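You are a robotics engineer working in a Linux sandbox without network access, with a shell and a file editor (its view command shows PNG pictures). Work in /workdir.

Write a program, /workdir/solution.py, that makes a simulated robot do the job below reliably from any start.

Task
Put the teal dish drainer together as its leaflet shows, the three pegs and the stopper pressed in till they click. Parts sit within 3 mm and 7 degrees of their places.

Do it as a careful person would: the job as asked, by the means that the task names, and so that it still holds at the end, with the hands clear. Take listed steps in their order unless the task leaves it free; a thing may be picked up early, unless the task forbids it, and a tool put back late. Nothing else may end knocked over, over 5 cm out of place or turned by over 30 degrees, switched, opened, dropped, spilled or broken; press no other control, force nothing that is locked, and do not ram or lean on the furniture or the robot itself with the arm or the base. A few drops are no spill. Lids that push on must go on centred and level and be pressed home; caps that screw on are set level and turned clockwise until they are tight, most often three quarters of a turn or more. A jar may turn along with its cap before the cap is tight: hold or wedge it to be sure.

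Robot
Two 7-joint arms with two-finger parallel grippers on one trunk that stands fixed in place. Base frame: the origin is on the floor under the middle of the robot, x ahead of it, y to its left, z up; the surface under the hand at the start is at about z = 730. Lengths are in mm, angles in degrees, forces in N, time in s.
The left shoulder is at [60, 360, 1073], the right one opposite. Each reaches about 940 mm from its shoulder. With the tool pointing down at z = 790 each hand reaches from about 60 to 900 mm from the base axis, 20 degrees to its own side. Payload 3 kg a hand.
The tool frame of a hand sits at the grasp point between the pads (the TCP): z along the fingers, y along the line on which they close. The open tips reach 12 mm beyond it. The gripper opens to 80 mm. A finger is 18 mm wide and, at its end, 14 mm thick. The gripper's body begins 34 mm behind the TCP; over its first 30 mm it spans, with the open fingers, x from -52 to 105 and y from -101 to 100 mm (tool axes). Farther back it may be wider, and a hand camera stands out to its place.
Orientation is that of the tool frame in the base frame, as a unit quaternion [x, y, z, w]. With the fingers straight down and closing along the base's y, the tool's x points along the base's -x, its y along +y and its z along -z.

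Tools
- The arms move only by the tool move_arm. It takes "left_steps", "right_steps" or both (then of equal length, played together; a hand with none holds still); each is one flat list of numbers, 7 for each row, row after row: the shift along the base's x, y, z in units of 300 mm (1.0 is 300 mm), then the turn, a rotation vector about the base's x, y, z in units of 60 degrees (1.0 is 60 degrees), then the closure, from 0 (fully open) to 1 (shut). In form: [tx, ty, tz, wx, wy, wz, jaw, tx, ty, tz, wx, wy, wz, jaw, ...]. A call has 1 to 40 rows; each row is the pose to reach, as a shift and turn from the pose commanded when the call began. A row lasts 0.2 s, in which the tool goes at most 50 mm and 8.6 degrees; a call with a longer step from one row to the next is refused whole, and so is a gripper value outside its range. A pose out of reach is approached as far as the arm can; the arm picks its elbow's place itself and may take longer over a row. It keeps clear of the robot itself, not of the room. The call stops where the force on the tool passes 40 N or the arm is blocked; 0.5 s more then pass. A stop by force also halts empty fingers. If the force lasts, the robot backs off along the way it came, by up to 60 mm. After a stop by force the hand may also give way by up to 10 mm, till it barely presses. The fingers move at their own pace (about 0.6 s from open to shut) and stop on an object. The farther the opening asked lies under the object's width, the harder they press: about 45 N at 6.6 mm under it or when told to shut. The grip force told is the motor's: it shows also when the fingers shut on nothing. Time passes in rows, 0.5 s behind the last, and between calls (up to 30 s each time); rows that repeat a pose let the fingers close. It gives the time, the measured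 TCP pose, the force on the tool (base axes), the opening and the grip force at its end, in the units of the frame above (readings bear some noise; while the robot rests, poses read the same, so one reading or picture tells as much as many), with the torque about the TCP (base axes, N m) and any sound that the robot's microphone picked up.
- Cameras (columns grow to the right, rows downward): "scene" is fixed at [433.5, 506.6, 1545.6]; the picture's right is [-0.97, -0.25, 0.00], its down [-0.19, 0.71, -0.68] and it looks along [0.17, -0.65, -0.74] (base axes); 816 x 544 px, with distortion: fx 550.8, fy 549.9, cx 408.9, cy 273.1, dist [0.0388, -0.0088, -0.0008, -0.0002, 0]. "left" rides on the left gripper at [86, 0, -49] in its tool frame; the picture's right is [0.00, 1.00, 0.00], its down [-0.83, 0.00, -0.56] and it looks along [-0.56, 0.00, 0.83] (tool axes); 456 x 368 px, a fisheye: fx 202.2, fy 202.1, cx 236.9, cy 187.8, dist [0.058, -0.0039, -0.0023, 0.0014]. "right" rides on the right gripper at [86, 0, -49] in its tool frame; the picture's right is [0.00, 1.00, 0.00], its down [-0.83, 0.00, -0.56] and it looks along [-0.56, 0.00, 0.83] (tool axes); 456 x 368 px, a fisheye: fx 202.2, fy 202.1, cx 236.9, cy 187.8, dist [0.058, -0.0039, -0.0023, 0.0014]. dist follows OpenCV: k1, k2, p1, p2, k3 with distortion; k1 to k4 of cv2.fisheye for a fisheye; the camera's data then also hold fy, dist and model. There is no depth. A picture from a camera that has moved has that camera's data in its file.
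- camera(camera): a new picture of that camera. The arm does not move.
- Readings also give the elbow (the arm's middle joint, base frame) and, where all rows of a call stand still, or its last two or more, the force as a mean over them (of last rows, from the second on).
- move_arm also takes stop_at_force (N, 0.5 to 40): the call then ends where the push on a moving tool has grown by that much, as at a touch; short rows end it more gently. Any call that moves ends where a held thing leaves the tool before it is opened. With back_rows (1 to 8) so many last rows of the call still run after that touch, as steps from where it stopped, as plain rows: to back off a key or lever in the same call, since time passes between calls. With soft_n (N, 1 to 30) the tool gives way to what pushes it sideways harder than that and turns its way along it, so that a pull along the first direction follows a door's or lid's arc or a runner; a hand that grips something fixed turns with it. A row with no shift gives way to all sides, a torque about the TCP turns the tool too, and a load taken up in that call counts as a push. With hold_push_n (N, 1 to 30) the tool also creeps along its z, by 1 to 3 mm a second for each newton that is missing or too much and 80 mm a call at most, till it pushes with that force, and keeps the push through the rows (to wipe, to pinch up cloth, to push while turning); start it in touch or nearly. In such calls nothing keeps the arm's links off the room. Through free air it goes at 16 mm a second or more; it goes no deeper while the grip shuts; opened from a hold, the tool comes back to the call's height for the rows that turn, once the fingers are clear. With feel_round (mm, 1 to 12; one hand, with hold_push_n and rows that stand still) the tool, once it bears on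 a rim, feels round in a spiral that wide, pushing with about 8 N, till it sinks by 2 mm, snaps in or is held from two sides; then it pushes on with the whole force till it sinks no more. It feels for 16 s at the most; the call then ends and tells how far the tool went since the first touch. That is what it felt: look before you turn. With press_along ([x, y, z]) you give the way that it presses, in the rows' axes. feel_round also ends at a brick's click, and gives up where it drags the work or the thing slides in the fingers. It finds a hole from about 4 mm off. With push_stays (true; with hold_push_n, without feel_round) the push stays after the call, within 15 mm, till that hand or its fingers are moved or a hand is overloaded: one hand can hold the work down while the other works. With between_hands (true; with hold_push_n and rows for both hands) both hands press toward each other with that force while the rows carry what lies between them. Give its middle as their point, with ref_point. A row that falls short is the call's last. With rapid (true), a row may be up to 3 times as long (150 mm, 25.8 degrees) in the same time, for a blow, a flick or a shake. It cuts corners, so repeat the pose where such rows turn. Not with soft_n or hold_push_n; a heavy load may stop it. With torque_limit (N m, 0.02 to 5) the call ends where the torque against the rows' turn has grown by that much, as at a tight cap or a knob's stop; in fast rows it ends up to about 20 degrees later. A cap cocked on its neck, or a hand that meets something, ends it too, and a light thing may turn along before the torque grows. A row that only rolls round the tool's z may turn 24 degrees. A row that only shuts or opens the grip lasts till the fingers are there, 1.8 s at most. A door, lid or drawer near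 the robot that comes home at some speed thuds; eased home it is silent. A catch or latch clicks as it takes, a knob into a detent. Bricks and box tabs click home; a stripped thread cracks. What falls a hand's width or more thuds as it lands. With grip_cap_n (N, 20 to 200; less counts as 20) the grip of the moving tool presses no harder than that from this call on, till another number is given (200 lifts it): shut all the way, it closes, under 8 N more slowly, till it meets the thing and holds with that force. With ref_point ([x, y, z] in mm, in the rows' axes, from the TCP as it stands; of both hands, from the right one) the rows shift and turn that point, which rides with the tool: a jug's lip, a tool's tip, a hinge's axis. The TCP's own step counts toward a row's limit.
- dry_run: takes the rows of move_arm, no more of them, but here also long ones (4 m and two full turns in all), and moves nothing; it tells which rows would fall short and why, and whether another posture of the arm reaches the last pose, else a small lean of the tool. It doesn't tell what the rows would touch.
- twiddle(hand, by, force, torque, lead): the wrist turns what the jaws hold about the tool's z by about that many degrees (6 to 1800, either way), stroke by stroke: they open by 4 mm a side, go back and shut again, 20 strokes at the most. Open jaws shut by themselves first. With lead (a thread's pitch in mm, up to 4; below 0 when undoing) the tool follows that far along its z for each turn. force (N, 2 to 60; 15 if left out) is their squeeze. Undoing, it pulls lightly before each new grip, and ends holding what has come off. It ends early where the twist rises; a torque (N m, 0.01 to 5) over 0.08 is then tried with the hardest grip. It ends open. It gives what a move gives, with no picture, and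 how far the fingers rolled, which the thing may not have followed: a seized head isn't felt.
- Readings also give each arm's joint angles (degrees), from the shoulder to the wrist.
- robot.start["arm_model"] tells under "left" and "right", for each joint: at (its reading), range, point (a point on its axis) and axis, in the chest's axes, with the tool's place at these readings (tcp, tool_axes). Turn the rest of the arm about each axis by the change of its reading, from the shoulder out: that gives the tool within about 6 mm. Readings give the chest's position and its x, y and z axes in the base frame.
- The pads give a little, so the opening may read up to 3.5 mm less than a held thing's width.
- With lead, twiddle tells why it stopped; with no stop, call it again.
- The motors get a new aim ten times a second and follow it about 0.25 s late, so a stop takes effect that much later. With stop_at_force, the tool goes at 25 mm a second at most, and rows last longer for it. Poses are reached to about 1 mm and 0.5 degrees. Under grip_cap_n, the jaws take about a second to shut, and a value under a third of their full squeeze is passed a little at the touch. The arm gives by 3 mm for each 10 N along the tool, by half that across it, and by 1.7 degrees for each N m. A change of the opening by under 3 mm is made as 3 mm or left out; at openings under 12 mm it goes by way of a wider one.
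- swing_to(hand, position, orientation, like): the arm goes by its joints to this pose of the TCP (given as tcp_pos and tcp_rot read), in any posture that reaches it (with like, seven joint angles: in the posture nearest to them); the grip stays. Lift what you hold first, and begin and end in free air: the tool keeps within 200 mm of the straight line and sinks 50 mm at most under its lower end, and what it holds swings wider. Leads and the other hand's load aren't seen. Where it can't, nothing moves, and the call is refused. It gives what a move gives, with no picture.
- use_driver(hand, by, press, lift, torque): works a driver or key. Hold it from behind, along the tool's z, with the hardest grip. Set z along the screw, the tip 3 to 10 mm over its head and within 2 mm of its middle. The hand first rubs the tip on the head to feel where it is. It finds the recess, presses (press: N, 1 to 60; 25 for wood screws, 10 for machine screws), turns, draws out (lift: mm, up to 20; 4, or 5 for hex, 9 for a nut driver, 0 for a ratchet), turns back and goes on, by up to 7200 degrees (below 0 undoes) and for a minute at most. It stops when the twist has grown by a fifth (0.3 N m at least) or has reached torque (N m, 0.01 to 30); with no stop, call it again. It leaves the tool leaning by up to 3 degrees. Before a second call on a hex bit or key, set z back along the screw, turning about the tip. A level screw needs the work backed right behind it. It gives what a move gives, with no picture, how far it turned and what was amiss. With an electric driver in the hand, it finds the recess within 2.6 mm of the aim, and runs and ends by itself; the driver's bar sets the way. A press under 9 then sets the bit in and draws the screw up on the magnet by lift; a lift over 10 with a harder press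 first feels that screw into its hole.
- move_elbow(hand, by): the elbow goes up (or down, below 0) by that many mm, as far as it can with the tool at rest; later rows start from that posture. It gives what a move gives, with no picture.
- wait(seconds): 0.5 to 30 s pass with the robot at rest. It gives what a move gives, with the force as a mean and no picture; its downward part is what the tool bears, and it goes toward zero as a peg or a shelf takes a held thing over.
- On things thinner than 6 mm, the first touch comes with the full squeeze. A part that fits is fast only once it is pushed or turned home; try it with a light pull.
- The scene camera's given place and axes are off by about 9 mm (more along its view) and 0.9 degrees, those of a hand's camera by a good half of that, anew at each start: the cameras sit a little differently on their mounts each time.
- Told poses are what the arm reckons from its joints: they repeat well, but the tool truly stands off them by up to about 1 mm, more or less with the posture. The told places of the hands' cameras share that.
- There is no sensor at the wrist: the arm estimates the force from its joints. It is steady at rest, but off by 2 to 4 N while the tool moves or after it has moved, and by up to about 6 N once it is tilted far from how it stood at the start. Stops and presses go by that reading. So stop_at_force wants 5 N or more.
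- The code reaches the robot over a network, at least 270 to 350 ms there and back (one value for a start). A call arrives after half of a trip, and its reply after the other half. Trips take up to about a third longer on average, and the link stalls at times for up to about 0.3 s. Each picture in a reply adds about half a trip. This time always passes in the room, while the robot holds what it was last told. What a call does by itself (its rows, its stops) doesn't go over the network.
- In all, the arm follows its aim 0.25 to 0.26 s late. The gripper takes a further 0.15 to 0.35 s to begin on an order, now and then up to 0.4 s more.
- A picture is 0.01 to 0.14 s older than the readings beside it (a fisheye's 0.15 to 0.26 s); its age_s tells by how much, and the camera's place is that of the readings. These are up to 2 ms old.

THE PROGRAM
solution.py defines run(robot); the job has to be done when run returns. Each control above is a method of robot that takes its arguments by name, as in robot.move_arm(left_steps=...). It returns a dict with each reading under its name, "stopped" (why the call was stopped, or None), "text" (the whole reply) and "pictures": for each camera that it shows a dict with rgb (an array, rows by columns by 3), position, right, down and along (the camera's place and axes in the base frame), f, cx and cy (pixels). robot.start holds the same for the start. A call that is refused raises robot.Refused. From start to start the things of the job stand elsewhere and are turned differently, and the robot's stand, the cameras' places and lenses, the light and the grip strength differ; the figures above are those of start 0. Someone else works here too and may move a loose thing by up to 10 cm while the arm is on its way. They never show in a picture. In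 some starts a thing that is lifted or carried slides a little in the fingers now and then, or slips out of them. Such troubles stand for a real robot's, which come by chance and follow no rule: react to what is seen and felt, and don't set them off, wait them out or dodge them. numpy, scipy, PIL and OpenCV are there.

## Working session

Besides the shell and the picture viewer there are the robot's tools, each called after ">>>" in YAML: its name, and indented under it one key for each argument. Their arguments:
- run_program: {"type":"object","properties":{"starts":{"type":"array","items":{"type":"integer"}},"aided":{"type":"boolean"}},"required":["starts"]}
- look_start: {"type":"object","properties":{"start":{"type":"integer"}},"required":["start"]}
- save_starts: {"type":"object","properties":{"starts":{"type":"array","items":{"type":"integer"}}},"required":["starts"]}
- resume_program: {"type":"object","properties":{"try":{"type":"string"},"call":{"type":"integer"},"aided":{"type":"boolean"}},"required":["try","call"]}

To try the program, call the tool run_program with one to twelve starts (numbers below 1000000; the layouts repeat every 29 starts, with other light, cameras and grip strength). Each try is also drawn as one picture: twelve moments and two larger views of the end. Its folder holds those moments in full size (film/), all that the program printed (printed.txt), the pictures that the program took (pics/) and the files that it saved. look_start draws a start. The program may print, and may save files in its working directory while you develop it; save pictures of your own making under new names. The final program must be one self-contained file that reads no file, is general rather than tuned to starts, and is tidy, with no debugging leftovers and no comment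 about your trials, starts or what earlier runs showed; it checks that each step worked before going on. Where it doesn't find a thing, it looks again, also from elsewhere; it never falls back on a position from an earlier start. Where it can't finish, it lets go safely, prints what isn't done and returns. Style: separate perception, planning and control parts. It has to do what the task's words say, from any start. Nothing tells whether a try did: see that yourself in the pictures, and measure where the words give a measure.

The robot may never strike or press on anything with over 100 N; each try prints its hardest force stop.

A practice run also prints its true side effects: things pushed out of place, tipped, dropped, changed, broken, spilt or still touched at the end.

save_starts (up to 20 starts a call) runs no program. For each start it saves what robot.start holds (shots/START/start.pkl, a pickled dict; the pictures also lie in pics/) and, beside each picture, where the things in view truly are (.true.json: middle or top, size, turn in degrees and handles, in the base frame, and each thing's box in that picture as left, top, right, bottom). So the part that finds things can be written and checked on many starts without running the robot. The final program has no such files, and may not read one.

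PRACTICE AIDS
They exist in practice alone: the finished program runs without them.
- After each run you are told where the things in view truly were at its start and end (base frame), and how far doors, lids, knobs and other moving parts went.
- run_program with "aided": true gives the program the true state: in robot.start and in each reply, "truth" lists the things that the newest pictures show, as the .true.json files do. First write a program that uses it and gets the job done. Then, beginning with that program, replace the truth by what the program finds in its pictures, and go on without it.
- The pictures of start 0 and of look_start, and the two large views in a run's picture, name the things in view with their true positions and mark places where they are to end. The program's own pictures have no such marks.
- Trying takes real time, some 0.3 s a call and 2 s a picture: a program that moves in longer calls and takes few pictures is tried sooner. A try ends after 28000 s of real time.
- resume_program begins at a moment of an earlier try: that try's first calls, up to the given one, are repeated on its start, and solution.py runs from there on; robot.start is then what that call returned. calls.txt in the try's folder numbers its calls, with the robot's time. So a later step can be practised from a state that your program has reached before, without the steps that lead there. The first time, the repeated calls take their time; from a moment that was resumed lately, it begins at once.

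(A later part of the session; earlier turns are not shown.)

```bash
cd /workdir; cat src/a_head.py src/b_*.py
```

```text
"""Assembles the teal dish drainer in the order of its leaflet.

The file has five parts: geometry, the models of the kit and the hand, perception (pictures to poses),
planning (poses to grasps and routes), and control (moves, and the job itself).
Lengths are in mm and poses are 4 x 4 matrices in the robot's base frame, unless a name says otherwise.
"""
import copy
import heapq
import itertools
from dataclasses import dataclass
from functools import cache, cached_property

import cv2
import numpy as np
from scipy import fft, ndimage
from scipy.spatial import ConvexHull
from scipy.spatial.transform import Rotation


# ======================================================================================================
# Geometry
# ======================================================================================================

UP = np.array([0.0, 0.0, 1.0])


def unit(vectors):
    vectors = np.asarray(vectors, float)
    return vectors / (np.linalg.norm(vectors, axis=-1, keepdims=True) + 1e-12)


def frame(position=(0, 0, 0), axes=np.eye(3)):
    pose = np.eye(4)
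    pose[:3, :3], pose[:3, 3] = axes, position
    return pose


def shift(x=0.0, y=0.0, z=0.0):
    return frame((x, y, z))


def turn(axis, degrees):
    """A turn about 'x', 'y', 'z' or a given direction."""
    axis = np.eye(3)["xyz".index(axis)] if isinstance(axis, str) else unit(axis)
    return frame(axes=cv2.Rodrigues(axis * np.radians(degrees))[0])


def level(x, y, z, yaw=0.0):
    return shift(x, y, z) @ turn("z", yaw)


def nudge(delta):
    """The pose for a small change: a shift, then a rotation vector in radians."""
    return frame(delta[:3], cv2.Rodrigues(np.array(delta[3:], float))[0])


def inverse(pose):
    return frame(-pose[:3, :3].T @ pose[:3, 3], pose[:3, :3].T)


def carry(pose, points):
    return np.asarray(points, float) @ pose[:3, :3].T + pose[:3, 3]


def yaw_of(pose):
    return np.degrees(np.arctan2(pose[1, 0], pose[0, 0]))


def tilt_of(pose):
    return np.degrees(np.arccos(np.clip(pose[2, 2], -1, 1)))


def level_under(pose, z):
    return level(pose[0, 3], pose[1, 3], z, yaw_of(pose))


def raised(pose, by):
    return shift(z=by) @ pose


def at_height(pose, z):
    return raised(pose, z - pose[2, 3])


def wrap(degrees, period=360):
    return (degrees + period / 2) % period - period / 2


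def rotation_between(start, goal):
    """The rotation vector, in degrees about the base's axes, that turns one pose into the other."""
    return Rotation.from_matrix(goal[:3, :3] @ start[:3, :3].T).as_rotvec(degrees=True)


def gap(a, b):
    return float(np.linalg.norm(a[:3, 3] - b[:3, 3]))


def grid(*axes):
    return np.stack(np.meshgrid(*axes, indexing="ij"), -1).reshape(-1, len(axes))


def box(xs, ys, zs):
    return grid(xs, ys, zs).astype(float)


def ring(radius, z, centre=(0, 0), count=32):
    angles = np.arange(count) * 2 * np.pi / count
    return np.column_stack([centre[0] + radius * np.cos(angles), centre[1] + radius * np.sin(angles),
                            np.full(count, float(z))])


def lathe(profile, centre=(0, 0), count=32):
    """Corners of a solid of revolution, from (radius, z) pairs."""
    return np.vstack([ring(radius, z, centre, count) for radius, z in profile])


def rounded_rectangle(half_x, half_y, radius, z):
    angles = np.radians(np.arange(0, 360, 90)[:, None] + np.linspace(0, 90, 5)).ravel()
    signs = np.repeat([[1, 1], [-1, 1], [-1, -1], [1, -1]], 5, axis=0)
    xy = signs * [half_x - radius, half_y - radius] + radius * np.column_stack([np.cos(angles), np.sin(angles)])
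    return np.column_stack([xy, np.full(len(xy), float(z))])


def plate(half_outline, thickness):
    """Corners of an upright plate, from the (x, z) outline of its right half."""
    return np.array([(side * x, face * thickness / 2, z)
                     for x, z in half_outline for side in (-1, 1) for face in (-1, 1)])


def along_line(corners, spacing):
    """Evenly spread points on a polyline, with the index of the stretch that each lies on."""
    ends = np.concatenate([[0], np.cumsum(np.linalg.norm(np.diff(corners, axis=0), axis=1))])
    count = max(1, round(ends[-1] / spacing))
    at = (np.arange(count) + 0.5) * ends[-1] / count
    points = np.column_stack([np.interp(at, ends, corners[:, k]) for k in range(3)])
    return points, np.searchsorted(ends, at) - 1


class Solid:
    """A convex solid."""

    def __init__(self, corners):
        self.hull = ConvexHull(corners)
        self.corners = self.hull.points[self.hull.vertices]
        self.planes = np.unique(self.hull.equations.round(5), axis=0)
        self.middle = (self.corners.min(0) + self.corners.max(0)) / 2
        self.radius = np.linalg.norm(self.corners - self.middle, axis=1).max()

    def at(self, pose):
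        moved = copy.copy(self)
        moved.corners, moved.middle = carry(pose, self.corners), carry(pose, self.middle)
        moved.planes = self.planes @ inverse(pose)
        return moved

    def span(self, places):
        """The heights of its underside and its top over each (x, y); the first is the greater beside it."""
        rise = self.planes[:, 2] + 1e-7
        heights = -(places @ self.planes[:, :2].T + self.planes[:, 3]) / rise
        return heights[:, rise < 0].max(1), heights[:, rise > 0].min(1)

    def edges(self):
        """Each edge as its two ends and the normals of the faces that meet there."""
        normals = self.hull.equations[:, :3]
        for face, (corners, neighbours) in enumerate(zip(self.hull.simplices, self.hull.neighbors)):
            for k, other in enumerate(neighbours):
                if other > face and normals[face] @ normals[other] < 0.99999:
                    start, end = self.hull.points[np.delete(corners, k)]
                    yield start, end, normals[face], normals[other]

    def skin(self, spacing):
        """Points all over the surface."""
        points = [self.corners]
        for a, b, c in self.hull.points[self.hull.simplices]:
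            count = int(np.linalg.norm([b - a, c - a, c - b], axis=1).max() / spacing * 2) + 2
            share = grid(*[np.linspace(0, 1, count)] * 2)
            points.append(a + share[share.sum(1) < 1.001] @ np.array([b - a, c - a]))
        points = np.vstack(points)
        points = points[np.argsort(-np.abs(points - self.middle).sum(1))]
        return points[np.unique(np.round(points / spacing), axis=0, return_index=True)[1]]

    def hides(self, eye, points, grow):
        """Which of the points lie in or behind the solid, grown by a margin, as seen from the eye."""
        rays = points - eye
        nearest = np.clip(rays @ (self.middle - eye) / (rays * rays).sum(1), 0, 1)
        close = np.linalg.norm(eye + nearest[:, None] * rays - self.middle, axis=1) < self.radius + 2 * abs(grow)
        outside = self.planes[:, :3] @ eye + self.planes[:, 3] - grow
        close &= outside.max() > 0
        if close.any():
            rate = rays[close] @ self.planes[:, :3].T + 1e-9
            share = -outside / rate
            close[close] = np.where(rate < 0, share, 0).max(1) < np.where(rate > 0, share, 1).min(1).clip(max=1)
        return close


class Shape:
    """A rigid thing as convex solids, with samples of the edges that a camera can pick out.

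    A sample is a row of point, tangent, the normals of the two faces that meet there, and a flag
    for creases; an edge that is no crease shows only where it forms the outline.
    """

    def __init__(self, spacing=4.0):
        self.spacing = spacing
        self.solids = []
        self.samples = np.zeros((0, 13))

    def solid(self, corners, edges=True):
        self.solids.append(Solid(corners))
        return self.contour(corners) if edges else self

    def contour(self, corners):
        """The edges of a convex solid, without its bulk."""
        owed = 0.0
        for start, end, first, second in Solid(corners).edges():
            crease = first @ second < 0.8
            length = np.linalg.norm(end - start)
            if crease and length < self.spacing:
                owed += length
                if owed < self.spacing:
                    continue
                owed -= self.spacing
            self._add(along_line(np.array([start, end]), self.spacing)[0], unit(end - start), first, second, crease)
        return self

    def mark(self, corners, wall=0, spacing=None, closed=True):
        """A level edge, counterclockwise. It shows from above (wall 0), or only where the wall that
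        belongs to it is seen: one that faces outward (1) or inward (-1)."""
        corners = np.vstack([corners, corners[:1]]) if closed else np.array(corners, float)
        points, stretch = along_line(corners, spacing or self.spacing)
        tangents = unit(np.diff(corners, axis=0))[stretch]
        facing = unit(wall * np.cross(tangents, UP) - 0.08 * UP) if wall else UP
        self._add(points, tangents, facing, facing, True)
        return self

    def rounded(self):
        """Lets none of its edges so far count as a crease."""
        self.samples[:, 12] = 0
        return self

    def join(self, other, pose):
        directions = (other.samples[:, 3:12].reshape(-1, 3) @ pose[:3, :3].T).reshape(-1, 9)
        moved = np.column_stack([carry(pose, other.samples[:, :3]), directions, other.samples[:, 12]])
        self.samples = np.vstack([self.samples, moved])
        self.solids += [solid.at(pose) for solid in other.solids]
        return self

    def at(self, pose):
        return Shape().join(self, pose)

    def _add(self, points, tangents, first, second, crease):
        columns = [np.broadcast_to(column, points.shape) for column in (points, tangents, first, second)]
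        self.samples = np.vstack([self.samples, np.column_stack(columns + [np.full(len(points), crease)])])

    @cached_property
    def corners(self):
        return np.vstack([solid.corners for solid in self.solids])

    @cached_property
    def skin(self):
        return np.vstack([solid.skin(5.0) for solid in self.solids])

    def section(self, places, z):
        """Which of the (x, y) lie inside it at this height."""
        spans = [solid.span(places) for solid in self.solids]
        return np.any([(low <= z) & (z <= high) for low, high in spans], axis=0)

    def touches(self, points, margin):
        return any((points @ solid.planes[:, :3].T + solid.planes[:, 3]).max(1).min() < margin for solid in self.solids)

    def hides(self, eye, points, grow):
        hidden = np.zeros(len(points), bool)
        for solid in self.solids:
            hidden |= solid.hides(eye, points, grow)
        return hidden

    def shown(self, eye):
        """The edge samples that can be seen from the eye."""
        sight = unit(eye - self.samples[:, :3])
        first, second = (sight * self.samples[:, 6:9]).sum(1), (sight * self.samples[:, 9:12]).sum(1)
        outline = (first > 0) != (second > 0)
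        samples = self.samples[outline | ((self.samples[:, 12] > 0) & (np.minimum(first, second) > 0.06))]
        lifted = samples[:, :3] + 0.4 * unit(samples[:, 6:9] + samples[:, 9:12])
        return samples[~self.hides(eye, lifted, -0.1)]


# ======================================================================================================
# Models of the kit and the hand. A part's frame lies in the middle of its underside, z up.
# ======================================================================================================

FLOOR = 7.5
RAIL_HEIGHT = 18.0
RAIL_HOLES = (-76, -56, -28, 0, 28, 56, 76)
RAIL_PLACES = ((-52, 72), (-52, -8))
SOCKETS = ((-112, -66), (-40, -66), (32, -66))
SOCKET_TOP = 20.7
DRAIN, DRAIN_TOP = (112, -74), 12.9
POT_PLACE, CUP_PLACE, FENCE_TOP = (100, -18), (100, 58), 14.4
PINS = tuple((x + end, y) for x, y in RAIL_PLACES for end in (RAIL_HOLES[0], RAIL_HOLES[-1]))


def base_outline():
    return Shape(8).mark(rounded_rectangle(147.7, 102.8, 13.3, 20.1), wall=-1)


def base_shape():
    shape = base_outline().solid(box((-148, 148), (-103, 103), (0, FLOOR - 0.5)), edges=False)
    for side in (-1, 1):
        shape.solid(box((side * 145, side * 147.5), (-96, 96), (0, 19.7)), edges=False)
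        shape.solid(box((-141, 141), (side * 100, side * 102.5), (0, 19.7)), edges=False)
    for centre, bore, radius, top in [(at, 5.5, 10.7, SOCKET_TOP) for at in SOCKETS] + [(DRAIN, 8.6, 13.1, DRAIN_TOP)]:
        shape.solid(lathe([(radius - 0.6, FLOOR), (radius - 0.6, top - 0.5)], centre, 12), edges=False)
        shape.mark(ring(bore, top, centre), wall=-1 if centre == DRAIN else 0, spacing=2.2)
        shape.mark(ring(radius, top, centre), wall=1, spacing=3).mark(ring(radius, FLOOR, centre), wall=1, spacing=3)
    for z in (FLOOR, FENCE_TOP):
        shape.mark(ring(24.1, z, POT_PLACE), wall=-1, spacing=5).mark(ring(26.5, z, POT_PLACE), wall=1, spacing=5)
    for half, wall in ((30.1, -1), (32.8, 1)):
        for side in (-1, 1):
            fence = side * np.array([(13, -half), (half, -half), (half, half), (13, half)]) + CUP_PLACE
            shape.mark(np.column_stack([fence, np.full(4, FLOOR)]), wall=wall, spacing=5, closed=False)
    for pin in PINS:
        shape.solid(lathe([(2.2, FLOOR), (2.2, 17)], pin, 8), edges=False)
        shape.mark(ring(2.7, FLOOR, pin), wall=1, spacing=1.7)
    return shape


def rail_shape():
    shape = Shape(6).solid(box((-86, 86), (-10, 10), (0, RAIL_HEIGHT)))
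    for x in RAIL_HOLES:
        shape.mark(ring(3.4, RAIL_HEIGHT, (x, 0)), spacing=1.8)
    return shape


def divider_shape():
    arc = [(52 * np.cos(a), 35 + 48 * np.sin(a)) for a in np.linspace(0, np.pi / 2, 13)]
    shape = Shape(4).solid(plate([(52, 15)] + arc, 6))
    for x in (-40, 40):
        shape.solid(lathe([(2, 0), (3, 1.5), (3, 15)], (x, 0), 12))
    return shape


def peg_shape():
    dome = [(7 * np.cos(a), 85.3 + 9.7 * np.sin(a)) for a in np.radians([0, 25, 50, 75])]
    body, spigot = lathe([(6.2, 13), (7, 14)] + dome, count=24), lathe([(3.8, 0), (5, 1.5), (5, 13)], count=24)
    return Shape(3).solid(body).solid(spigot).rounded()


def stopper_shape():
    head, plug = lathe([(11, 7), (12, 8.2), (12, 16.8), (11, 18)]), lathe([(6.7, 0), (8, 1.3), (8, 7)])
    return Shape(2).solid(head).solid(plug).rounded()


def pot_shape():
    return Shape(3).solid(lathe([(23, 0.6), (23, 60)], count=48)).mark(ring(20, 60), spacing=3)


def rib_shape():
    """The two pairs of ribs in the cup that guide the partition."""
    shape = Shape(4)
    for x, y in grid((-1, 1), (-1, 1)):
        shape.solid(box((x * 21.5, x * 26), (y * 2, y * 4.4), (3, 79)))
    return shape


def cup_shape():
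    lip = [(27.5 + 1.4 * np.cos(a), 83.6 + 1.4 * np.sin(a)) for a in np.radians([0, 30, 60, 90])]
    rings = [rounded_rectangle(half, half, half - 24.2, z) for half, z in [(27.6, 0), (28.9, 1.3)] + lip]
    shape = Shape(4).contour(np.vstack(rings)).rounded()
    for quarter in range(4):
        shape.solid(carry(turn("z", 90 * quarter), box((26.7, 28.3), (-26, 26), (1, 84))), edges=False)
    return shape.mark(rounded_rectangle(26.2, 26.2, 3.5, 84.8), spacing=2)


def partition_shape():
    return Shape(3).solid(plate([(22, 0), (25, 5), (25, 88), (15, 100)], 3))


def block_shape(half_x, half_y, height):
    return Shape(6).solid(box((-half_x, half_x), (-half_y, half_y), (0, height)))


def slotted_block_shape():
    shape = block_shape(33, 22, 6)
    for side in (-1, 1):
        shape.solid(box((-33, 33), (side * 2, side * 13.5), (6, 26)))
    return shape


def leaflet_shape():
    """The leaflet on its stand; its foot runs along x, and it leans back toward y."""
    return Shape(12).solid([(x, y, z) for x in (-210, 210) for y, z in ((0, 2.5), (140, 265), (188, 2.5))])


def leaflet_foot_shape():
    strip = Shape().solid(box((-210, 210), (0, 50), (0, 2.2)), edges=False)
    return strip.mark([(-210, 0, 2), (210, 0, 2)], closed=False)


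def hand_solids(opening):
    """Corners, in the tool frame, of the two fingers' solids and of the rest of the hand."""
    fingers = []
    for side in (-1, 1):
        def across(near, far):
            return side * (opening / 2 + near), side * (opening / 2 + far)
        fingers.append(box((-9, 9), across(0, 14), (-7, 11.5)))
        fingers.append(np.vstack([box((-9, 9), across(7, 14), (-7,)),
                                  box((-10.5, 10.5), across(11, 25.5), (-21, -36))]))
    rest = [np.vstack([box((-19, 19), (-97, 97), (-34,)), box((-23, 23), (-101, 101), (-42,)),
                       box((-31, 31), (-101, 101), (-112,))]),
            box((-53, -20), (-17, 17), (-83, -44)),
            np.array([(x, y, -z) for x, z in ((100, 48), (115, 69), (94, 84), (74, 61)) for y in (-17, 17)]),
            np.vstack([box((85,), (-6, 6), (-66, -79)), box((25,), (-6, 6), (-88, -101))]),
            lathe([(47, -104), (47, -260)], count=12),
            box((-40, 40), (-96, 96), (-162, -112))]
    return fingers, rest


@cache
def hand_shape(opening, own_view=False):
    """The hand; its own camera sees no more of it than the fingers and the palm."""
    fingers, rest = hand_solids(opening)
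    shape = Shape()
    for corners in fingers + (rest[:1] if own_view else rest):
        shape.solid(corners, edges=False)
    return shape


@dataclass(frozen=True)
class Handling:
    """How a part is gripped across its y axis and set in."""
    width: float
    heights: tuple              # of the grasp point over its underside, the best first
    openings: tuple             # to take it with, the best first
    release: float              # opening to let it go with
    entry: float                # how far it sinks from the first touch to its seat
    pinches: tuple              # where else to take it if it has fallen over: (point, closing axis, width)
    offsets: tuple = (0,)       # of the grasp point along its x axis
    clicks: bool = False


@dataclass(frozen=True, eq=False)
class Kind:
    """A kind of thing."""
    name: str
    shape: Shape
    period: float               # the turn after which it looks the same; 0 if it is round
    cues: tuple = ()            # the picture layers and heights by which it is found on the table
    sure: float = 0.5           # the support from which it counts as found
    handling: Handling = None
    tint: str = None            # the picture layer in which it stands out
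    riders: tuple = ()          # the parts that come standing in it, with their places
    count: int = 1

    @property
    def height(self):
        return self.shape.corners[:, 2].max()


def across_x(x, z, width):
    return tuple(((side * x, 0, z), (1, 0, 0), width) for side in ((-1, 1) if x else (1,)))


STOPPER = Kind("stopper", stopper_shape(), 0, (("edges", 17), ("grey", 14)), 0.58,
               Handling(24, (21,), (44, 32), 28, 6.5, across_x(0, 10, 24), clicks=True), "grey")
RAIL = Kind("rail", rail_shape(), 180, (("edges", RAIL_HEIGHT),), 0.6,
            Handling(20, (15, 17.5), (38, 30, 25), 24, 11, tuple(((x, 0, 9), (0, 0, 1), 18) for x in (-65, 65)),
                     (0, -20, 20, -40, 40, -60, 60)), count=2)
DIVIDER = Kind("divider", divider_shape(), 180, tint="grey",
               handling=Handling(6, (72.5,), (24, 16), 13, 15, across_x(40, 3.5, 6)))
PEG = Kind("peg", peg_shape(), 0, tint="grey",
           handling=Handling(14, (72, 80, 88), (34, 24), 22, 14, across_x(0, 25, 14), clicks=True))
POT = Kind("brush pot", pot_shape(), 0, (("edges", 60),), 0.5,
           Handling(46, (44, 52, 60), (68, 56), 52, 7, across_x(0, 12, 46)), "grey")
CUP = Kind("cutlery cup", cup_shape(), 90, (("edges", 84.5),), 0.5,
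           Handling(58, (68, 76, 84), (80, 68), 64, 7, across_x(0, 16, 58)), "grey")
PARTITION = Kind("partition", partition_shape(), 180, tint="orange",
                 handling=Handling(3, (80, 90), (24, 14), 13, 76, across_x(0, 22, 50)))
DIVIDER_BLOCK = Kind("divider block", block_shape(58, 95, 22), 180, (("edges", 22), ("grey", 55)), 0.55,
                     riders=tuple((DIVIDER, shift(0, y, 7)) for y in range(-80, 81, 40)))
PEG_BLOCK = Kind("peg block", block_shape(62, 18, 20), 180, (("edges", 20), ("grey", 30), ("grey", 55)), 0.55,
                 riders=tuple((PEG, shift(x, 0, 6)) for x in (-45, 0, 45)))
SLOTTED_BLOCK = Kind("slotted block", slotted_block_shape(), 180, (("edges", 26), ("orange", 40), ("orange", 80)), 0.48,
                     riders=((PARTITION, shift(0, 0, 6)),))
BASE = Kind("base", base_shape(), 360, (("teal", 5),), 0.55)
LEAFLET = Kind("leaflet", leaflet_shape(), 360, (("edges", 2), ("grey", 2)), 0.45)
LOOSE_KINDS = (CUP, POT, DIVIDER_BLOCK, SLOTTED_BLOCK, RAIL, PEG_BLOCK, STOPPER)
BASE_OUTLINE, RIBS = base_outline(), rib_shape()

# The leaflet's steps in their order: the part, what it goes into, and its seats there.
STEPS = (
    (STOPPER, BASE, [shift(*DRAIN, 6.5)]),
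    (RAIL, BASE, [shift(*at, FLOOR) for at in RAIL_PLACES]),
    (DIVIDER, BASE, [level(*np.mean(RAIL_PLACES, 0) + (x, 0), FLOOR + 3, 90) for x in RAIL_HOLES[1:-1]]),
    (PEG, BASE, [shift(*at, SOCKET_TOP - 14) for at in SOCKETS]),
    (POT, BASE, [shift(*POT_PLACE, FLOOR)]),
    (CUP, BASE, [shift(*CUP_PLACE, FLOOR)]),
    (PARTITION, CUP, [shift(0, 0, 3)]),
)
```

```bash
cd /workdir; cat src/c_*.py
```

```text
# ======================================================================================================
# Perception: cameras, and fitting a shape's edges to pictures
# ======================================================================================================

LENS_CIRCLE = np.radians(60)
EDGE_NOISE = 0.7
WEAKEST_EDGE = 0.025


class Estimate:
    """A pose, with how far it may be off along and about its own axes (mm and degrees)."""

    def __init__(self, pose, shifts=(0, 0, 0), turns=(0, 0, 0)):
        self.pose = pose.copy()
        self.spread = np.concatenate([np.broadcast_to(shifts, 3), np.radians(np.broadcast_to(turns, 3))]) + 1e-7
        self.moved = np.zeros(6)

    def move(self, delta):
        self.pose = self.pose @ nudge(delta)
        self.moved += delta

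    def fix(self):
        self.spread[:], self.moved[:] = 1e-7, 0


def hidden(eye, points, bodies, grow):
    """Which of the points lie in or behind one of the (shape, pose) bodies, as seen from the eye."""
    result = np.zeros(len(points), bool)
    for shape, pose in bodies:
        back = inverse(pose)
        result |= shape.hides(carry(back, eye), carry(back, points), grow)
    return result


class View:
    """A picture from a hand's camera. Its true place is the told one, corrected by the camera's mount
    and by the slack of the arm's own reckoning."""

    def __init__(self, picture, mount, hands):
        self.picture, self.mount, self.hands = picture, mount, hands
        axes = np.column_stack([picture[name] for name in ("right", "down", "along")])
        self.told = frame(picture["position"], Rotation.from_matrix(axes).as_matrix())
        self.slack = Estimate(np.eye(4))
        self.rgb = cv2.GaussianBlur(picture["rgb"].astype(np.float32), (0, 0), 0.7)

    @property
    def pose(self):
        return self.told @ self.mount.pose @ self.slack.pose

    @property
    def eye(self):
        return self.pose[:3, 3]

    def pixels(self, local):
        """Where points, given in the camera's frame, appear."""
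        data = self.picture
        off_axis = np.hypot(local[..., 0], local[..., 1]) + 1e-9
        angle = np.arctan2(off_axis, local[..., 2])
        scale = angle * np.polyval([*data["dist"][::-1], 1], angle ** 2) / off_axis
        return local[..., :2] * scale[..., None] * [data["f"], data["fy"]] + [data["cx"], data["cy"]]

    def project(self, points):
        return self.pixels(carry(inverse(self.pose), points))

    def sees(self, points, blockers=(), hand_margin=1.5):
        """Which points are in the picture and hidden neither by a hand nor by a (shape, pose) blocker."""
        local = carry(inverse(self.pose), points)
        at = self.pixels(local)
        height, width = self.rgb.shape[:2]
        seen = (unit(local)[:, 2] > np.cos(LENS_CIRCLE)) & (at > 3).all(1) & (at < [width - 4, height - 4]).all(1)
        for bodies, grow in ((self.hands, hand_margin), (blockers, 0.7)):
            seen[seen] = ~hidden(self.eye, points[seen], bodies, grow)
        return seen

    @cached_property
    def teal(self):
        red, green, blue = np.moveaxis(self.rgb, -1, 0)
        return np.clip((np.minimum(green, blue * 1.2) - red) / (green + 15) * 4, 0, 1)

    @cached_property
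    def warmth(self):
        """How much redder each pixel is than the wood of the table."""
        warmth = np.log((self.rgb[..., 0] + 6) / (self.rgb[..., 2] + 6))
        return warmth - np.median(np.append(warmth[(warmth > 0.35) & (warmth < 1)], np.float32(0.6)))

    @cached_property
    def grey(self):
        return np.clip((-0.12 - self.warmth) / 0.14, 0, 1) * (1 - self.teal)

    @cached_property
    def orange(self):
        return np.clip((self.warmth - 0.15) / 0.25, 0, 1)

    @cached_property
    def foreign(self):
        return np.maximum(self.grey + self.teal, self.orange)

    @cached_property
    def slopes(self):
        """Products of the colour's slopes along rows and columns, relative to the brightness."""
        smooth = cv2.GaussianBlur(self.rgb, (0, 0), 0.8)
        scale = 8 * (cv2.GaussianBlur(smooth, (0, 0), 3).mean(2, keepdims=True) + 20)
        dx, dy = cv2.Sobel(smooth, -1, 1, 0) / scale, cv2.Sobel(smooth, -1, 0, 1) / scale
        return np.dstack([(dx * dx).sum(2), 2 * (dx * dy).sum(2), (dy * dy).sum(2)])


def look_up(image, at, method=cv2.INTER_LINEAR):
    """The image's values at an array of pixel places (rows by columns by 2)."""
    return cv2.remap(image, at.astype(np.float32), None, method, borderMode=cv2.BORDER_REPLICATE)


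class Sighting:
    """One shape in one view. Its pose is `place`, in the frame `carrier` if a hand holds it."""

    def __init__(self, view, shape, place, blockers=(), carrier=np.eye(4), hand_margin=1.5):
        self.view, self.shape, self.place = view, shape, place
        self.blockers, self.carrier, self.hand_margin = blockers, carrier, hand_margin
        self.select()

    @property
    def to_camera(self):
        return inverse(self.view.pose) @ self.carrier @ self.place.pose

    def select(self):
        pose = self.carrier @ self.place.pose
        samples = self.shape.shown(carry(inverse(pose), self.view.eye))
        samples = samples[self.view.sees(carry(pose, samples[:, :3]), self.blockers, self.hand_margin)]
        self.points, self.tangents = samples[:, :3], samples[:, 3:6]

    def project(self):
        """The samples' pixels and edge normals, and how the pixels move with the camera and the shape."""
        relative = self.to_camera
        local = carry(relative, self.points)
        at = self.view.pixels(local)
        slope = (self.view.pixels(local[:, None] + 0.01 * np.eye(3)) - at[:, None]).transpose(0, 2, 1) / 0.01
        own_slope = slope @ relative[:3, :3]
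        tangent = unit(np.einsum("nik,nk->ni", own_slope, self.tangents))
        by_camera = -np.concatenate([slope, np.cross(local[:, None], slope)], 2)
        by_shape = np.concatenate([own_slope, np.cross(self.points[:, None], own_slope)], 2)
        return at, tangent[:, ::-1] * [1, -1], by_camera, by_shape

    def match(self, reach, layer="rgb"):
        """Finds, within `reach` pixels across each sample, the edge that the picture shows."""
        at, self.normals = self.project()[:2]
        steps = np.arange(-reach - 1, reach + 1.01, 0.5)
        line = at[:, None] + steps[:, None] * self.normals[:, None]
        aside = self.normals[:, None, ::-1] * [0.7, -0.7]
        image = getattr(self.view, layer)
        colour = sum(look_up(image, line + k * aside, cv2.INTER_CUBIC) for k in (-1, 0, 1)) / 3
        if layer == "rgb":
            rise = np.linalg.norm(colour[:, 2:] - colour[:, :-2], axis=2) / (colour.mean((1, 2)) + 20)[:, None]
        else:
            rise = np.abs(colour[:, 2:] - colour[:, :-2])
        before, here, after, steps = rise[:, :-2], rise[:, 1:-1], rise[:, 2:], steps[2:-2]
        merit = here * (here >= after) * (here > before) * np.exp(-(steps / reach) ** 2)
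        best = np.arange(len(at)), merit.argmax(1)
        bend = np.minimum(before[best] - 2 * here[best] + after[best], -1e-9)
        self.offsets = steps[best[1]] + 0.25 * np.clip((before[best] - after[best]) / bend, -1, 1)
        self.found = at + self.offsets[:, None] * self.normals
        strength = here[best] * (merit[best] > 0)
        self.weights = np.clip(strength / WEAKEST_EDGE - 1, 0, 3) / 3


def fit(sightings, reaches=(3, 2, 1.5), layer="rgb"):
    """Moves the shapes, mounts and slacks, each within its spread, till the edges lie on the pictures'."""
    unknowns = list({id(e): e for s in sightings for e in (s.place, s.view.mount, s.view.slack)}.values())
    span = {id(e): slice(6 * k, 6 * k + 6) for k, e in enumerate(unknowns)}
    spread = np.concatenate([e.spread for e in unknowns])
    for reach in reaches:
        for sighting in sightings:
            sighting.select()
        active = [s for s in sightings if len(s.points)]
        for sighting in active:
            sighting.match(reach, layer)
        for tolerance in (0.5 * reach, 0.3 * reach, 0.3 * reach):
            normal = np.eye(len(spread))
            pull = -np.concatenate([e.moved for e in unknowns]) / spread
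            for s in active:
                at, _, by_camera, by_shape = s.project()
                miss = ((s.found - at) * s.normals).sum(1)
                weight = s.weights / (1 + (miss / tolerance) ** 2) / max(EDGE_NOISE, tolerance) ** 2
                columns = np.r_[span[id(s.place)], span[id(s.view.mount)], span[id(s.view.slack)]]
                rows = np.einsum("ni,nik->nk", s.normals, np.concatenate([by_shape, by_camera, by_camera], 2))
                rows = rows * spread[columns]
                normal[np.ix_(columns, columns)] += rows.T @ (rows * weight[:, None])
                pull[columns] += rows.T @ (weight * miss)
            delta = np.linalg.solve(normal, pull) * spread
            for estimate in unknowns:
                estimate.move(delta[span[id(estimate)]])
    return support(sightings)


def support(sightings):
    """The share of the shapes' edges that the pictures bear out."""
    shares = []
    for sighting in sightings:
        if len(sighting.points):
            sighting.match(2.5)
            shares.append(np.sqrt(sighting.weights) * np.exp(-(sighting.offsets / 1.0) ** 2))
    shares = np.concatenate(shares + [np.zeros(8)])
    return float(shares.mean())


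def search(sightings, deltas):
    """Moves the sightings' common shape by the one of the small changes that brings most edges to bear."""
    turns = Rotation.from_rotvec(deltas[:, 3:]).as_matrix()
    every = slice(None, None, max(1, sum(len(s.points) for s in sightings) // 400))
    merit = np.zeros(len(deltas))
    for sighting in (s for s in sightings if len(s.points)):
        normals = sighting.project()[1][every]
        across = np.column_stack([normals[:, 0] ** 2, normals.prod(1), normals[:, 1] ** 2])
        for batch in np.array_split(np.arange(len(deltas)), len(deltas) // 400 + 1):
            points = sighting.points[every] @ turns[batch].transpose(0, 2, 1) + deltas[batch, None, :3]
            slopes = look_up(sighting.view.slopes, sighting.view.pixels(carry(sighting.to_camera, points)))
            strength = np.sqrt(np.maximum(2 * (slopes * across).sum(2) - slopes[..., 0] - slopes[..., 2], 0))
            merit[batch] += (strength / (strength + 0.06)).sum(1)
    sightings[0].place.move(deltas[merit.argmax()])


def changes(**ranges):
    """All combinations of small changes; each of x, y, z, rx, ry, rz is given as (limit, steps to either side)."""
    axes = []
    for name in ("x", "y", "z", "rx", "ry", "rz"):
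        limit, steps = ranges.get(name, (0, 0))
        values = np.unique(np.linspace(-limit, limit, 2 * steps + 1))
        axes.append(np.radians(values) if name[0] == "r" else values)
    return grid(*axes)
```

```bash
cd /workdir; cat src/d_world.py
```

```text
# ======================================================================================================
# Perception: finding things on the table, and keeping track of them
# ======================================================================================================

TABLE = 730.0
CELL = 2.0
AREA_X, AREA_Y = np.arange(330, 1050, CELL), np.arange(-640, 512, CELL)
SURE = 0.42
NOWHERE = shift(-1000)


@dataclass(eq=False)
class Thing:
    """A thing in the room. One that stands in another, its host, has its place in the host's frame."""
    kind: Kind
    place: np.ndarray
    host: "Thing" = None
    home: tuple = None          # the block that it came in, and its place there
    seat: np.ndarray = None     # its seat in its host, once it is built in
    clicked: bool = False

    @property
    def pose(self):
        return self.host.pose @ self.place if self.host else self.place

    @property
    def root(self):
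        """The free-standing thing that it stands in, or itself."""
        return self.host.root if self.host else self

    @property
    def body(self):
        return self.kind.shape, self.pose

    @property
    def top(self):
        return carry(self.pose, self.kind.shape.corners)[:, 2].max()

    @property
    def missing(self):
        return self.root.place is NOWHERE

    @property
    def stray(self):
        """Whether it is a part that stands neither in something nor as it should on the table."""
        at_rest = self.home is None and gap(self.place, on_table(self.place)) < 2 and tilt_of(self.place) < 5
        return self.host is None and not self.missing and not at_rest

    def lose(self):
        self.host, self.place, self.seat = None, NOWHERE, None


class Chart:
    """Several views laid over each other on level planes. What truly lies in a plane coincides there."""

    def __init__(self, views, blockers=()):
        self.views, self.blockers, self.layers = views, blockers, {}

    def layer(self, name, height):
        if (name, height) not in self.layers:
            points = grid(AREA_X, AREA_Y, [TABLE + height]).reshape(len(AREA_X), len(AREA_Y), 3)
            sparse = points[2::4, 2::4].reshape(-1, 3)
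            total, weights = 0, 0.15
            for view in self.views:
                rays = view.eye - sparse
                weight = view.sees(sparse, self.blockers, 6) * unit(rays)[:, 2] * 300 ** 2 / (rays * rays).sum(1)
                weight = np.kron(np.minimum(weight, 1).reshape(len(AREA_X) // 4, -1), np.ones((4, 4)))
                at = view.project(points)
                total = total + weight * (self.edges(view, at) if name == "edges" else look_up(getattr(view, name), at))
                weights = weights + weight
            self.layers[name, height] = (total / weights).astype(np.complex64 if name == "edges" else np.float32)
        return self.layers[name, height]

    @staticmethod
    def edges(view, at):
        """Edge strength and direction, as complex numbers with twice the direction's angle."""
        image = cv2.GaussianBlur(look_up(view.rgb, at), (0, 0), 0.6)
        scale = 8 * (cv2.GaussianBlur(image, (0, 0), 2).mean(2, keepdims=True) + 20)
        squared = (((cv2.Sobel(image, -1, 0, 1) + 1j * cv2.Sobel(image, -1, 1, 0)) / scale) ** 2).sum(2)
        return squared / (np.abs(squared) + 0.05 ** 2)

    def spots(self, tint, barred, count=3):
        """The middles of the largest patches of a tint, outside the barred cells."""
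        heights = np.array([4, 12, 22, 34, 50, 70, 90])
        filled = np.dstack([ndimage.binary_opening(self.layer(tint, z) > 0.65) & ~barred for z in heights])
        labels = ndimage.label(filled)[0]
        largest = np.argsort(-np.bincount(labels.ravel())[1:])[:count] + 1
        cells = [np.nonzero(labels == label) for label in largest]
        return [np.array([AREA_X[i].mean(), AREA_Y[j].mean(), TABLE + heights[k].mean()]) for i, j, k in cells]

    def guesses(self, shape, cues, yaws, count):
        """The level poses at which the shape's outlines and sections match the layers best."""
        stencils = [stencil(shape, *cue) for cue in cues]
        spectra = [fft.fft2(self.layer(*cue).astype(np.complex64)) for cue in cues]
        best, best_yaw = np.full(spectra[0].shape, -9.0), np.zeros(spectra[0].shape)
        step = np.degrees(2 * CELL / max(np.abs(places).max() for places, _ in stencils))
        for yaw in np.arange(yaws[0], yaws[1] + 0.1, step):
            spin, product = np.exp(1j * np.radians(yaw)), 0
            for (name, _), (places, weights), spectrum in zip(cues, stencils, spectra):
                kernel, cells = np.zeros_like(spectrum), np.round(places * spin / CELL)
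                np.add.at(kernel, (cells.real.astype(int), cells.imag.astype(int)),
                          weights * (spin ** 2 if name == "edges" else 1))
                product = product + spectrum * fft.fft2(kernel).conj()
            merit = fft.ifft2(product).real
            best_yaw[merit > best] = yaw
            best = np.maximum(best, merit)
        peaks = np.argwhere(best == ndimage.maximum_filter(best, 11))
        peaks = peaks[np.argsort(-best[tuple(peaks.T)])][:count]
        return [level(AREA_X[i], AREA_Y[j], TABLE, best_yaw[i, j]) for i, j in peaks]


def from_above(shape):
    """The more or less level edge samples that show from above."""
    samples = shape.shown(2000 * UP)
    return samples[np.abs(samples[:, 5]) < 0.5]


def stencil(shape, layer, height):
    """Places (as complex numbers) and weights that pick the shape out of a chart's layer."""
    if layer == "edges":
        rows = from_above(shape)
        rows = rows[np.abs(rows[:, 2] - height) < 3]
        return rows[:, :2] @ [1, 1j], -(rows[:, 3:5] @ [1, 1j]) ** 2 / len(rows)
    xs, ys = (np.arange(-limit, limit + 1) for limit in np.abs(shape.corners[:, :2]).max(0).round() + 14)
    places = grid(xs, ys)
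    distance = ndimage.distance_transform_edt(~shape.section(places, height).reshape(len(xs), -1)).ravel()
    inside, around = distance == 0, (distance > 4) & (distance < 12)
    return (places @ [1, 1j])[inside | around], (inside / inside.sum() - around / around.sum())[inside | around]


def on_table(pose):
    return level_under(pose, TABLE)


def settle(views, shape, pose, blockers=(), within=6, round_thing=False):
    """Fits a level shape that lies within some mm of the given pose. Gives its pose and its support."""
    degrees = 0 if round_thing else min(20, np.degrees(within / np.abs(shape.corners[:, :2]).max()))
    place = Estimate(pose, (30, 30, 0), (0, 0, 3 * degrees))
    sightings = [Sighting(view, shape, place, blockers) for view in views]
    steps = min(8, round(within / 1.5))
    search(sightings, changes(x=(within, steps), y=(within, steps), rz=(degrees, steps)))
    borne = fit(sightings, (3, 2, 1.5))
    return place.pose, borne


def tumble(views, kind, pose, blockers=(), within=6, degrees=14):
    """Fits a part that may be shifted and turned any way from the given pose. Gives its pose and its support."""
    middle = shift(z=kind.height / 2)
    turns = degrees * np.array([1, 1, kind.period > 0])
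    place = Estimate(pose @ middle, 3 * within, 3 * turns)
    sightings = [Sighting(view, kind.shape.at(inverse(middle)), place, blockers, hand_margin=0.7) for view in views]
    scatter = np.random.default_rng(0).normal(0, 0.5, (3000, 6)) * np.append([within] * 3, np.radians(turns))
    for share in (1, 0.4):
        search(sightings, np.vstack([np.zeros(6), share * scatter]))
    borne = fit(sightings, (3, 2, 1.5, 1.5))
    return place.pose @ inverse(middle), borne


def best_views(views, shape, pose, blockers, count=7):
    """The views that show most of a shape, and show it largest."""
    def worth(view):
        return len(Sighting(view, shape, Estimate(pose), blockers).points) / np.linalg.norm(view.eye - pose[:3, 3])
    return sorted(views, key=worth, reverse=True)[:count]


def resting(shape, degrees):
    """How a shape, tipped about its x axis, rests on a level surface."""
    corners = carry(turn("x", degrees), shape.corners)
    return shift(0, -(corners[:, 1].min() + corners[:, 1].max()) / 2, -corners[:, 2].min()) @ turn("x", degrees)


def lying(chart, kind):
    """Poses at which a bar, on any of its faces and at any height, matches the edges in a chart."""
    found = []
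    for degrees, floor in itertools.product((0, 90), (0, FLOOR, 14, 20, 26)):
        rest = raised(resting(kind.shape, degrees), floor)
        shape = kind.shape.at(rest)
        for guess in chart.guesses(shape, [("edges", shape.corners[:, 2].max().round())], (0, 180), 3):
            views = best_views(chart.views, shape, guess, chart.blockers, 5)
            pose, borne = settle(views, shape, guess, chart.blockers, 5)
            found.append((pose @ rest, borne * (not sunk(shape, pose, chart.blockers))))
    return [pose for pose, _ in sorted(found, key=lambda pair: -pair[1])[:6]]


def embed(chart, kind, spot, count=3):
    """Poses near a spot, turned any way, at which a part lies most wholly within what all views show in its tint."""
    middle, random = shift(z=kind.height / 2), np.random.default_rng(0)
    skin = random.permutation(carry(inverse(middle), kind.shape.skin))[:100]
    size = np.linalg.norm(skin, axis=1).max()
    step = size / 20
    cells = grid(np.arange(64), np.arange(64), np.arange(64))
    corner = spot - 32 * step
    views = best_views(chart.views, kind.shape, frame(spot), chart.blockers, 10)
    volume = tinted(views, kind.tint, corner + step * cells, chart.blockers) ** 2 * (corner[2] + step * cells[:, 2] > TABLE)

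    def merit(places, turns):
        at = places[:, None] + skin @ turns.as_matrix().transpose(0, 2, 1) / step
        return ndimage.map_coordinates(volume.reshape(64, 64, 64), at.transpose(2, 0, 1), order=1).mean(1)

    places = random.choice(cells, 20000, p=(volume ** 3 + 1e-9) / (volume ** 3 + 1e-9).sum()).astype(float)
    turns = Rotation.random(len(places), random)
    best = np.argsort(-merit(places, turns))[:150]
    for spread in np.geomspace(2, 0.3, 6):
        places = np.repeat(places[best], 30, axis=0) + random.normal(0, spread, (4500, 3))
        turns = Rotation.from_rotvec(random.normal(0, spread / 14, (4500, 3))) * turns[np.repeat(best, 30)]
        merits = merit(places, turns)
        best = merits.reshape(150, 30).argmax(1) + 30 * np.arange(150)
    poses = []
    for k in sorted(best, key=lambda k: -merits[k]):
        pose = frame(corner + step * places[k], turns[k].as_matrix())
        if merits[k] > 0.4 and all(abs(pose[:3, 2] @ kept[:3, 2]) < 0.93 for kept in poses):
            poses.append(pose)
    DEBUG.append(("embed", np.round([merits.max()], 2), frame(spot)))
    return [pose @ turn("x", flip) @ inverse(middle) for pose in poses[:count] for flip in (0, 180)]


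def tinted(views, tint, points, blockers):
    """For each point, the share of the views that show it in a tint, out of those that could see it."""
    total, count = 0, 0.2
    for view in views:
        seen = view.sees(points, blockers)
        total += seen * ndimage.map_coordinates(getattr(view, tint), view.project(points).T[::-1], order=1)
        count += seen
    return total / count


def tint_share(views, kind, pose, blockers):
    """How much of a part at a pose shows in its tint."""
    shares = tinted(views, kind.tint, carry(pose, kind.shape.skin), blockers) if kind.tint else np.ones(1)
    return min(1.0, np.percentile(shares, 60) / 0.7)


def sunk(shape, pose, bodies):
    """Whether a shape would reach well into the table or into one of the (shape, pose) bodies."""
    points = carry(pose, shape.skin)
    return points[:, 2].min() < TABLE - 4 or any(body.touches(carry(inverse(at), points), -4) for body, at in bodies)


def sits(kind, place, seat):
    """Whether a part's place is close enough to a seat."""
    off = inverse(seat) @ place
    turned = abs(wrap(yaw_of(off), 180)) if kind.period else 0
    return np.hypot(*off[:2, 3]) < 2.6 and off[2, 3] < 4 and tilt_of(off) < 5 and turned < 5


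def ribs_across(views, pose):
    """The cup's pose, turned by a quarter if need be so that its ribs stand on its x axis."""
    def borne(candidate):
        return support([Sighting(view, RIBS, Estimate(candidate), [(CUP.shape, candidate)]) for view in views])
    return max((pose, pose @ turn("z", 90)), key=borne)


def calibrate(views, guess):
    """Fits the base and the cameras' mounts together. Gives the base's pose and its support in each view."""
    place = Estimate(guess, (30, 30, 0.5), (0.05, 0.05, 10))
    fit([Sighting(view, BASE_OUTLINE, place, hand_margin=8) for view in views], (20, 12, 8, 4), "teal")
    either_way = [Estimate(on_table(place.pose) @ turn("z", yaw), (5, 5, 0.2), (0.05, 0.05, 3)) for yaw in (0, 180)]
    place = max(either_way, key=lambda way: support([Sighting(view, BASE.shape, way) for view in views]))
    for view in views:
        view.slack = Estimate(np.eye(4), 0.3, 0.05)
    sightings = [Sighting(view, BASE.shape, place) for view in views]
    fit(sightings, (4, 3, 2, 1.5, 1.5))
    for view in views:
        view.slack.fix()
        view.mount.fix()
    return on_table(place.pose), [support([sighting]) for sighting in sightings if len(sighting.points) > 150]


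class World:
    """What the robot believes to stand on the table."""

    def __init__(self):
        self.things = []
        self.clutter = np.zeros((len(AREA_X), len(AREA_Y)))
        self.scenery = self.clutter > 0     # where there was clutter from the first

    def stock(self, base_pose):
        """Enters the base, and the things that the kit comes with, so far without places."""
        self.things.append(Thing(BASE, base_pose))
        for kind in LOOSE_KINDS:
            for _ in range(kind.count):
                thing = Thing(kind, NOWHERE)
                self.things += [thing] + [Thing(part, place, thing, (thing, place)) for part, place in kind.riders]

    def all(self, kind):
        return [thing for thing in self.things if thing.kind is kind]

    def riders(self, host):
        direct = [thing for thing in self.things if thing.host is host]
        return direct + [rider for thing in direct for rider in self.riders(thing)]

    def bodies(self, without=()):
        return [thing.body for thing in self.things if thing not in without and not thing.missing]

    def besides(self, host):
        return self.bodies([host] + self.riders(host))

    def whole(self, host, origin):
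        """The shape of a thing with all that stands in it, in the frame `origin`."""
        shape = Shape()
        for thing in [host] + self.riders(host):
            shape.join(thing.kind.shape, inverse(origin) @ thing.pose)
        return shape

    def open_steps(self):
        """What is still to be built in, in the leaflet's order: the kind of part, its host and its seat."""
        steps = []
        for kind, host_kind, seats in STEPS:
            host = self.all(host_kind)[0]
            free = [seat for seat in seats if not any(part.seat is seat for part in self.all(kind))]
            if kind is DIVIDER:
                free.sort(key=lambda seat: -(host.pose @ seat)[1, 3])
            steps += [(kind, host, seat) for seat in free]
        return steps

    # ---- From a survey of the whole table

    def update(self, views):
        """Finds out anew where everything is."""
        chart = Chart(views)
        for thing in [thing for thing in self.things if thing.host is None and thing.kind is not LEAFLET]:
            if not self.locate(thing, chart) and thing.kind.handling:
                thing.lose()
        if not self.all(LEAFLET):
            self.locate_leaflet(chart)
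        for part in [thing for thing in self.things if thing.host and not thing.missing]:
            if not self.confirm(part, best_views(views, *part.body, self.bodies([part]))):
                for thing in self.riders(part) + [part]:
                    thing.lose()
        for part in self.things:
            if part.kind.handling and part.place is NOWHERE:
                self.find(part, views)
        self.measure_clutter(views)
        if not self.scenery.any():
            self.scenery = ndimage.binary_dilation(self.clutter > 0, iterations=6)

    def locate(self, thing, chart):
        """Searches for a thing that stands upright on the table. Tells whether it is there."""
        kind, others = thing.kind, self.besides(thing)
        if not kind.cues:
            return False
        shape = self.whole(thing, thing.place)
        cues = [cue for cue in kind.cues if cue[0] == "edges" or cue[1] < shape.corners[:, 2].max()]
        guesses = chart.guesses(shape, cues, (0, 360 if len(self.riders(thing)) > 1 else kind.period), 5)
        if kind is BASE:
            guesses = [guesses[0], guesses[0] @ turn("z", 180)]
        if not thing.missing:
            guesses.append(on_table(thing.place))
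        found = [settle(chart.views, shape, guess, others, 5, kind.period == 0) for guess in guesses]
        pose, borne = max(found, key=lambda pair: pair[1] * all(gap(pair[0], at) > 18 for _, at in others))
        DEBUG.append((kind.name, [round(b, 2) for _, b in found], pose))
        if borne > kind.sure:
            thing.place = ribs_across(chart.views, pose) if kind is CUP else pose
        return borne > kind.sure

    def locate_leaflet(self, chart):
        """Finds the leaflet by the strip along its foot. If it isn't found, it counts as clutter."""
        guesses = chart.guesses(leaflet_foot_shape(), LEAFLET.cues, (-125, -55), 3)
        found = [settle(chart.views, LEAFLET.shape, guess, self.bodies(), 8) for guess in guesses]
        pose, borne = max(found, key=lambda pair: pair[1])
        DEBUG.append(("leaflet", [round(b, 2) for _, b in found], pose))
        if borne > LEAFLET.sure:
            self.things.append(Thing(LEAFLET, pose))

    def confirm(self, part, views):
        """Tells whether a part stands in its host as it is believed to."""
        place = Estimate(part.place, 1.5, (1.5, 1.5, 2 if part.kind.period else 0))
        others = self.bodies([part])
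        borne = fit([Sighting(view, part.kind.shape, place, others, part.host.pose) for view in views])
        DEBUG.append(("placed", f"{borne:.2f} {part.kind.name[:3]}", inverse(part.place) @ place.pose))
        return borne > SURE and sits(part.kind, place.pose, part.place)

    def find(self, part, views):
        """Searches for a lost part: in its block or a seat, or lying on the table or on the kit."""
        kind, others = part.kind, self.bodies()
        chart = Chart(views, others)

        def fitted(pose):
            return tumble(best_views(views, kind.shape, pose, others), kind, pose, others)

        places = [host.pose @ raised(seat, by) for other, host, seat in self.open_steps() if other is kind
                  for by in (0, min(kind.handling.entry, 10))]
        places += [block.pose @ place for block, place in filter(None, [part.home])]
        found = [(pose, borne) for place in places for pose, borne in [fitted(place)] if gap(pose, place) < 7]
        if kind.tint:
            guesses = [pose for spot in chart.spots(kind.tint, self.scenery) for pose in embed(chart, kind, spot)]
        else:
            guesses = lying(chart, kind)
        found += [(pose, borne) for pose, borne in map(fitted, guesses) if not sunk(kind.shape, pose, others)]
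        found = [(pose, borne * tint_share(views, kind, pose, others)) for pose, borne in found]
        pose, borne = max(found, key=lambda pair: pair[1], default=(None, 0))
        DEBUG.append(("NOTE find " + kind.name, [round(b, 2) for _, b in found], pose if found else np.eye(4)))
        if borne > kind.sure - 0.1:
            part.place = ribs_across(views, pose) if kind is CUP else pose

    def measure_clutter(self, views):
        """How high things may stand that are no part of the kit: up to where some view sees past them."""
        known = np.zeros(self.clutter.shape, np.uint8)
        for shape, pose in self.bodies():
            cells = (carry(pose, shape.corners)[:, 1::-1] - [AREA_Y[0], AREA_X[0]]) / CELL
            cv2.fillConvexPoly(known, cv2.convexHull(cells.round().astype(np.int32)), 1)
        unknown = ndimage.distance_transform_edt(1 - known) * CELL > 14
        chart, standing = Chart(views, self.bodies()), unknown
        self.clutter[:] = 0
        for height, top in itertools.pairwise((3, 14, 28, 44, 62, 85, 115, 150, 270)):
            filled = ndimage.binary_opening(chart.layer("foreign", height) > 0.5)
            standing = ndimage.binary_dilation(standing, iterations=2) & filled & unknown
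            self.clutter[standing] = top

    # ---- From a close look

    def track(self, thing, views, within=6, blockers=()):
        """Corrects the pose of a free-standing thing from new views. Tells whether it is there."""
        ground, round_thing = on_table(thing.place), thing.kind.period == 0 and tilt_of(thing.place) < 10
        shape, others = self.whole(thing, ground), self.besides(thing) + list(blockers)
        pose, borne = settle(views, shape, ground, others, within, round_thing)
        DEBUG.append(("track " + thing.kind.name, round(borne, 2), inverse(ground) @ pose))
        if borne > SURE:
            thing.place = pose @ inverse(ground) @ thing.place
        return borne > SURE

    def moved(self, view):
        """A thing that should be in plain sight in a view but isn't; None if there is none."""
        for thing in self.things:
            if thing.host is None and not thing.missing and thing.kind is not LEAFLET:
                place = Estimate(thing.place, (2, 2, 0), (0, 0, 1))
                sighting = Sighting(view, self.whole(thing, thing.place), place, self.besides(thing))
                if len(sighting.points) > 60 and fit([sighting], (2, 1.5)) < 0.33:
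                    return thing
        return None

    def register(self, host, views, blockers):
        """Fits a host closely to the first view, and the other views to the host."""
        root, others = host.root, self.bodies([host.root]) + list(blockers)
        place = Estimate(root.pose, (2, 2, 0.6), (0.12, 0.12, 1))
        for view in views[1:]:
            view.slack = Estimate(np.eye(4), 1.0, 0.15)
        fit([Sighting(view, root.kind.shape, place, others) for view in views], (2, 1.5))
        for view in views[1:]:
            view.slack.fix()
        root.place = on_table(place.pose)
        if host is not root:
            inner = Estimate(level_under(host.place, host.seat[2, 3]), (1.5, 1.5, 0), (0, 0, 2))
            others = self.bodies([host]) + list(blockers)
            fit([Sighting(view, host.kind.shape, inner, others, place.pose) for view in views])
            host.place = inner.pose

    def held_pose(self, part, grip, tool, views):
        """Measures how a part sits between the fingers: close to the given grip, or slid along their faces and
        turned. Gives the tool's pose in the part's frame, and whether the part has slid."""
        shape, others = part.kind.shape.at(inverse(grip)), self.bodies()
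        firm, slid = Estimate(np.eye(4), (0.7, 0.3, 0.3), 0.5), Estimate(np.eye(4), (10, 0.3, 12), (0.5, 8, 0.5))
        sightings = [[Sighting(view, shape, place, others, tool, 0.7) for view in views] for place in (firm, slid)]
        search(sightings[1], changes(x=(12, 7), z=(27, 15), ry=(12, 7)))
        firm_support, slid_support = (fit(some, (4, 3, 2, 1.5)) for some in sightings)
        DEBUG.append(("dheld", round(firm_support, 2), firm.pose))
        DEBUG.append(("dheld", round(slid_support, 2), slid.pose))
        if slid_support > max(firm_support + 0.1, 0.4):
            return grip @ inverse(slid.pose), True
        return grip @ inverse(firm.pose) if firm_support > 0.3 else grip, False


DEBUG = []
```

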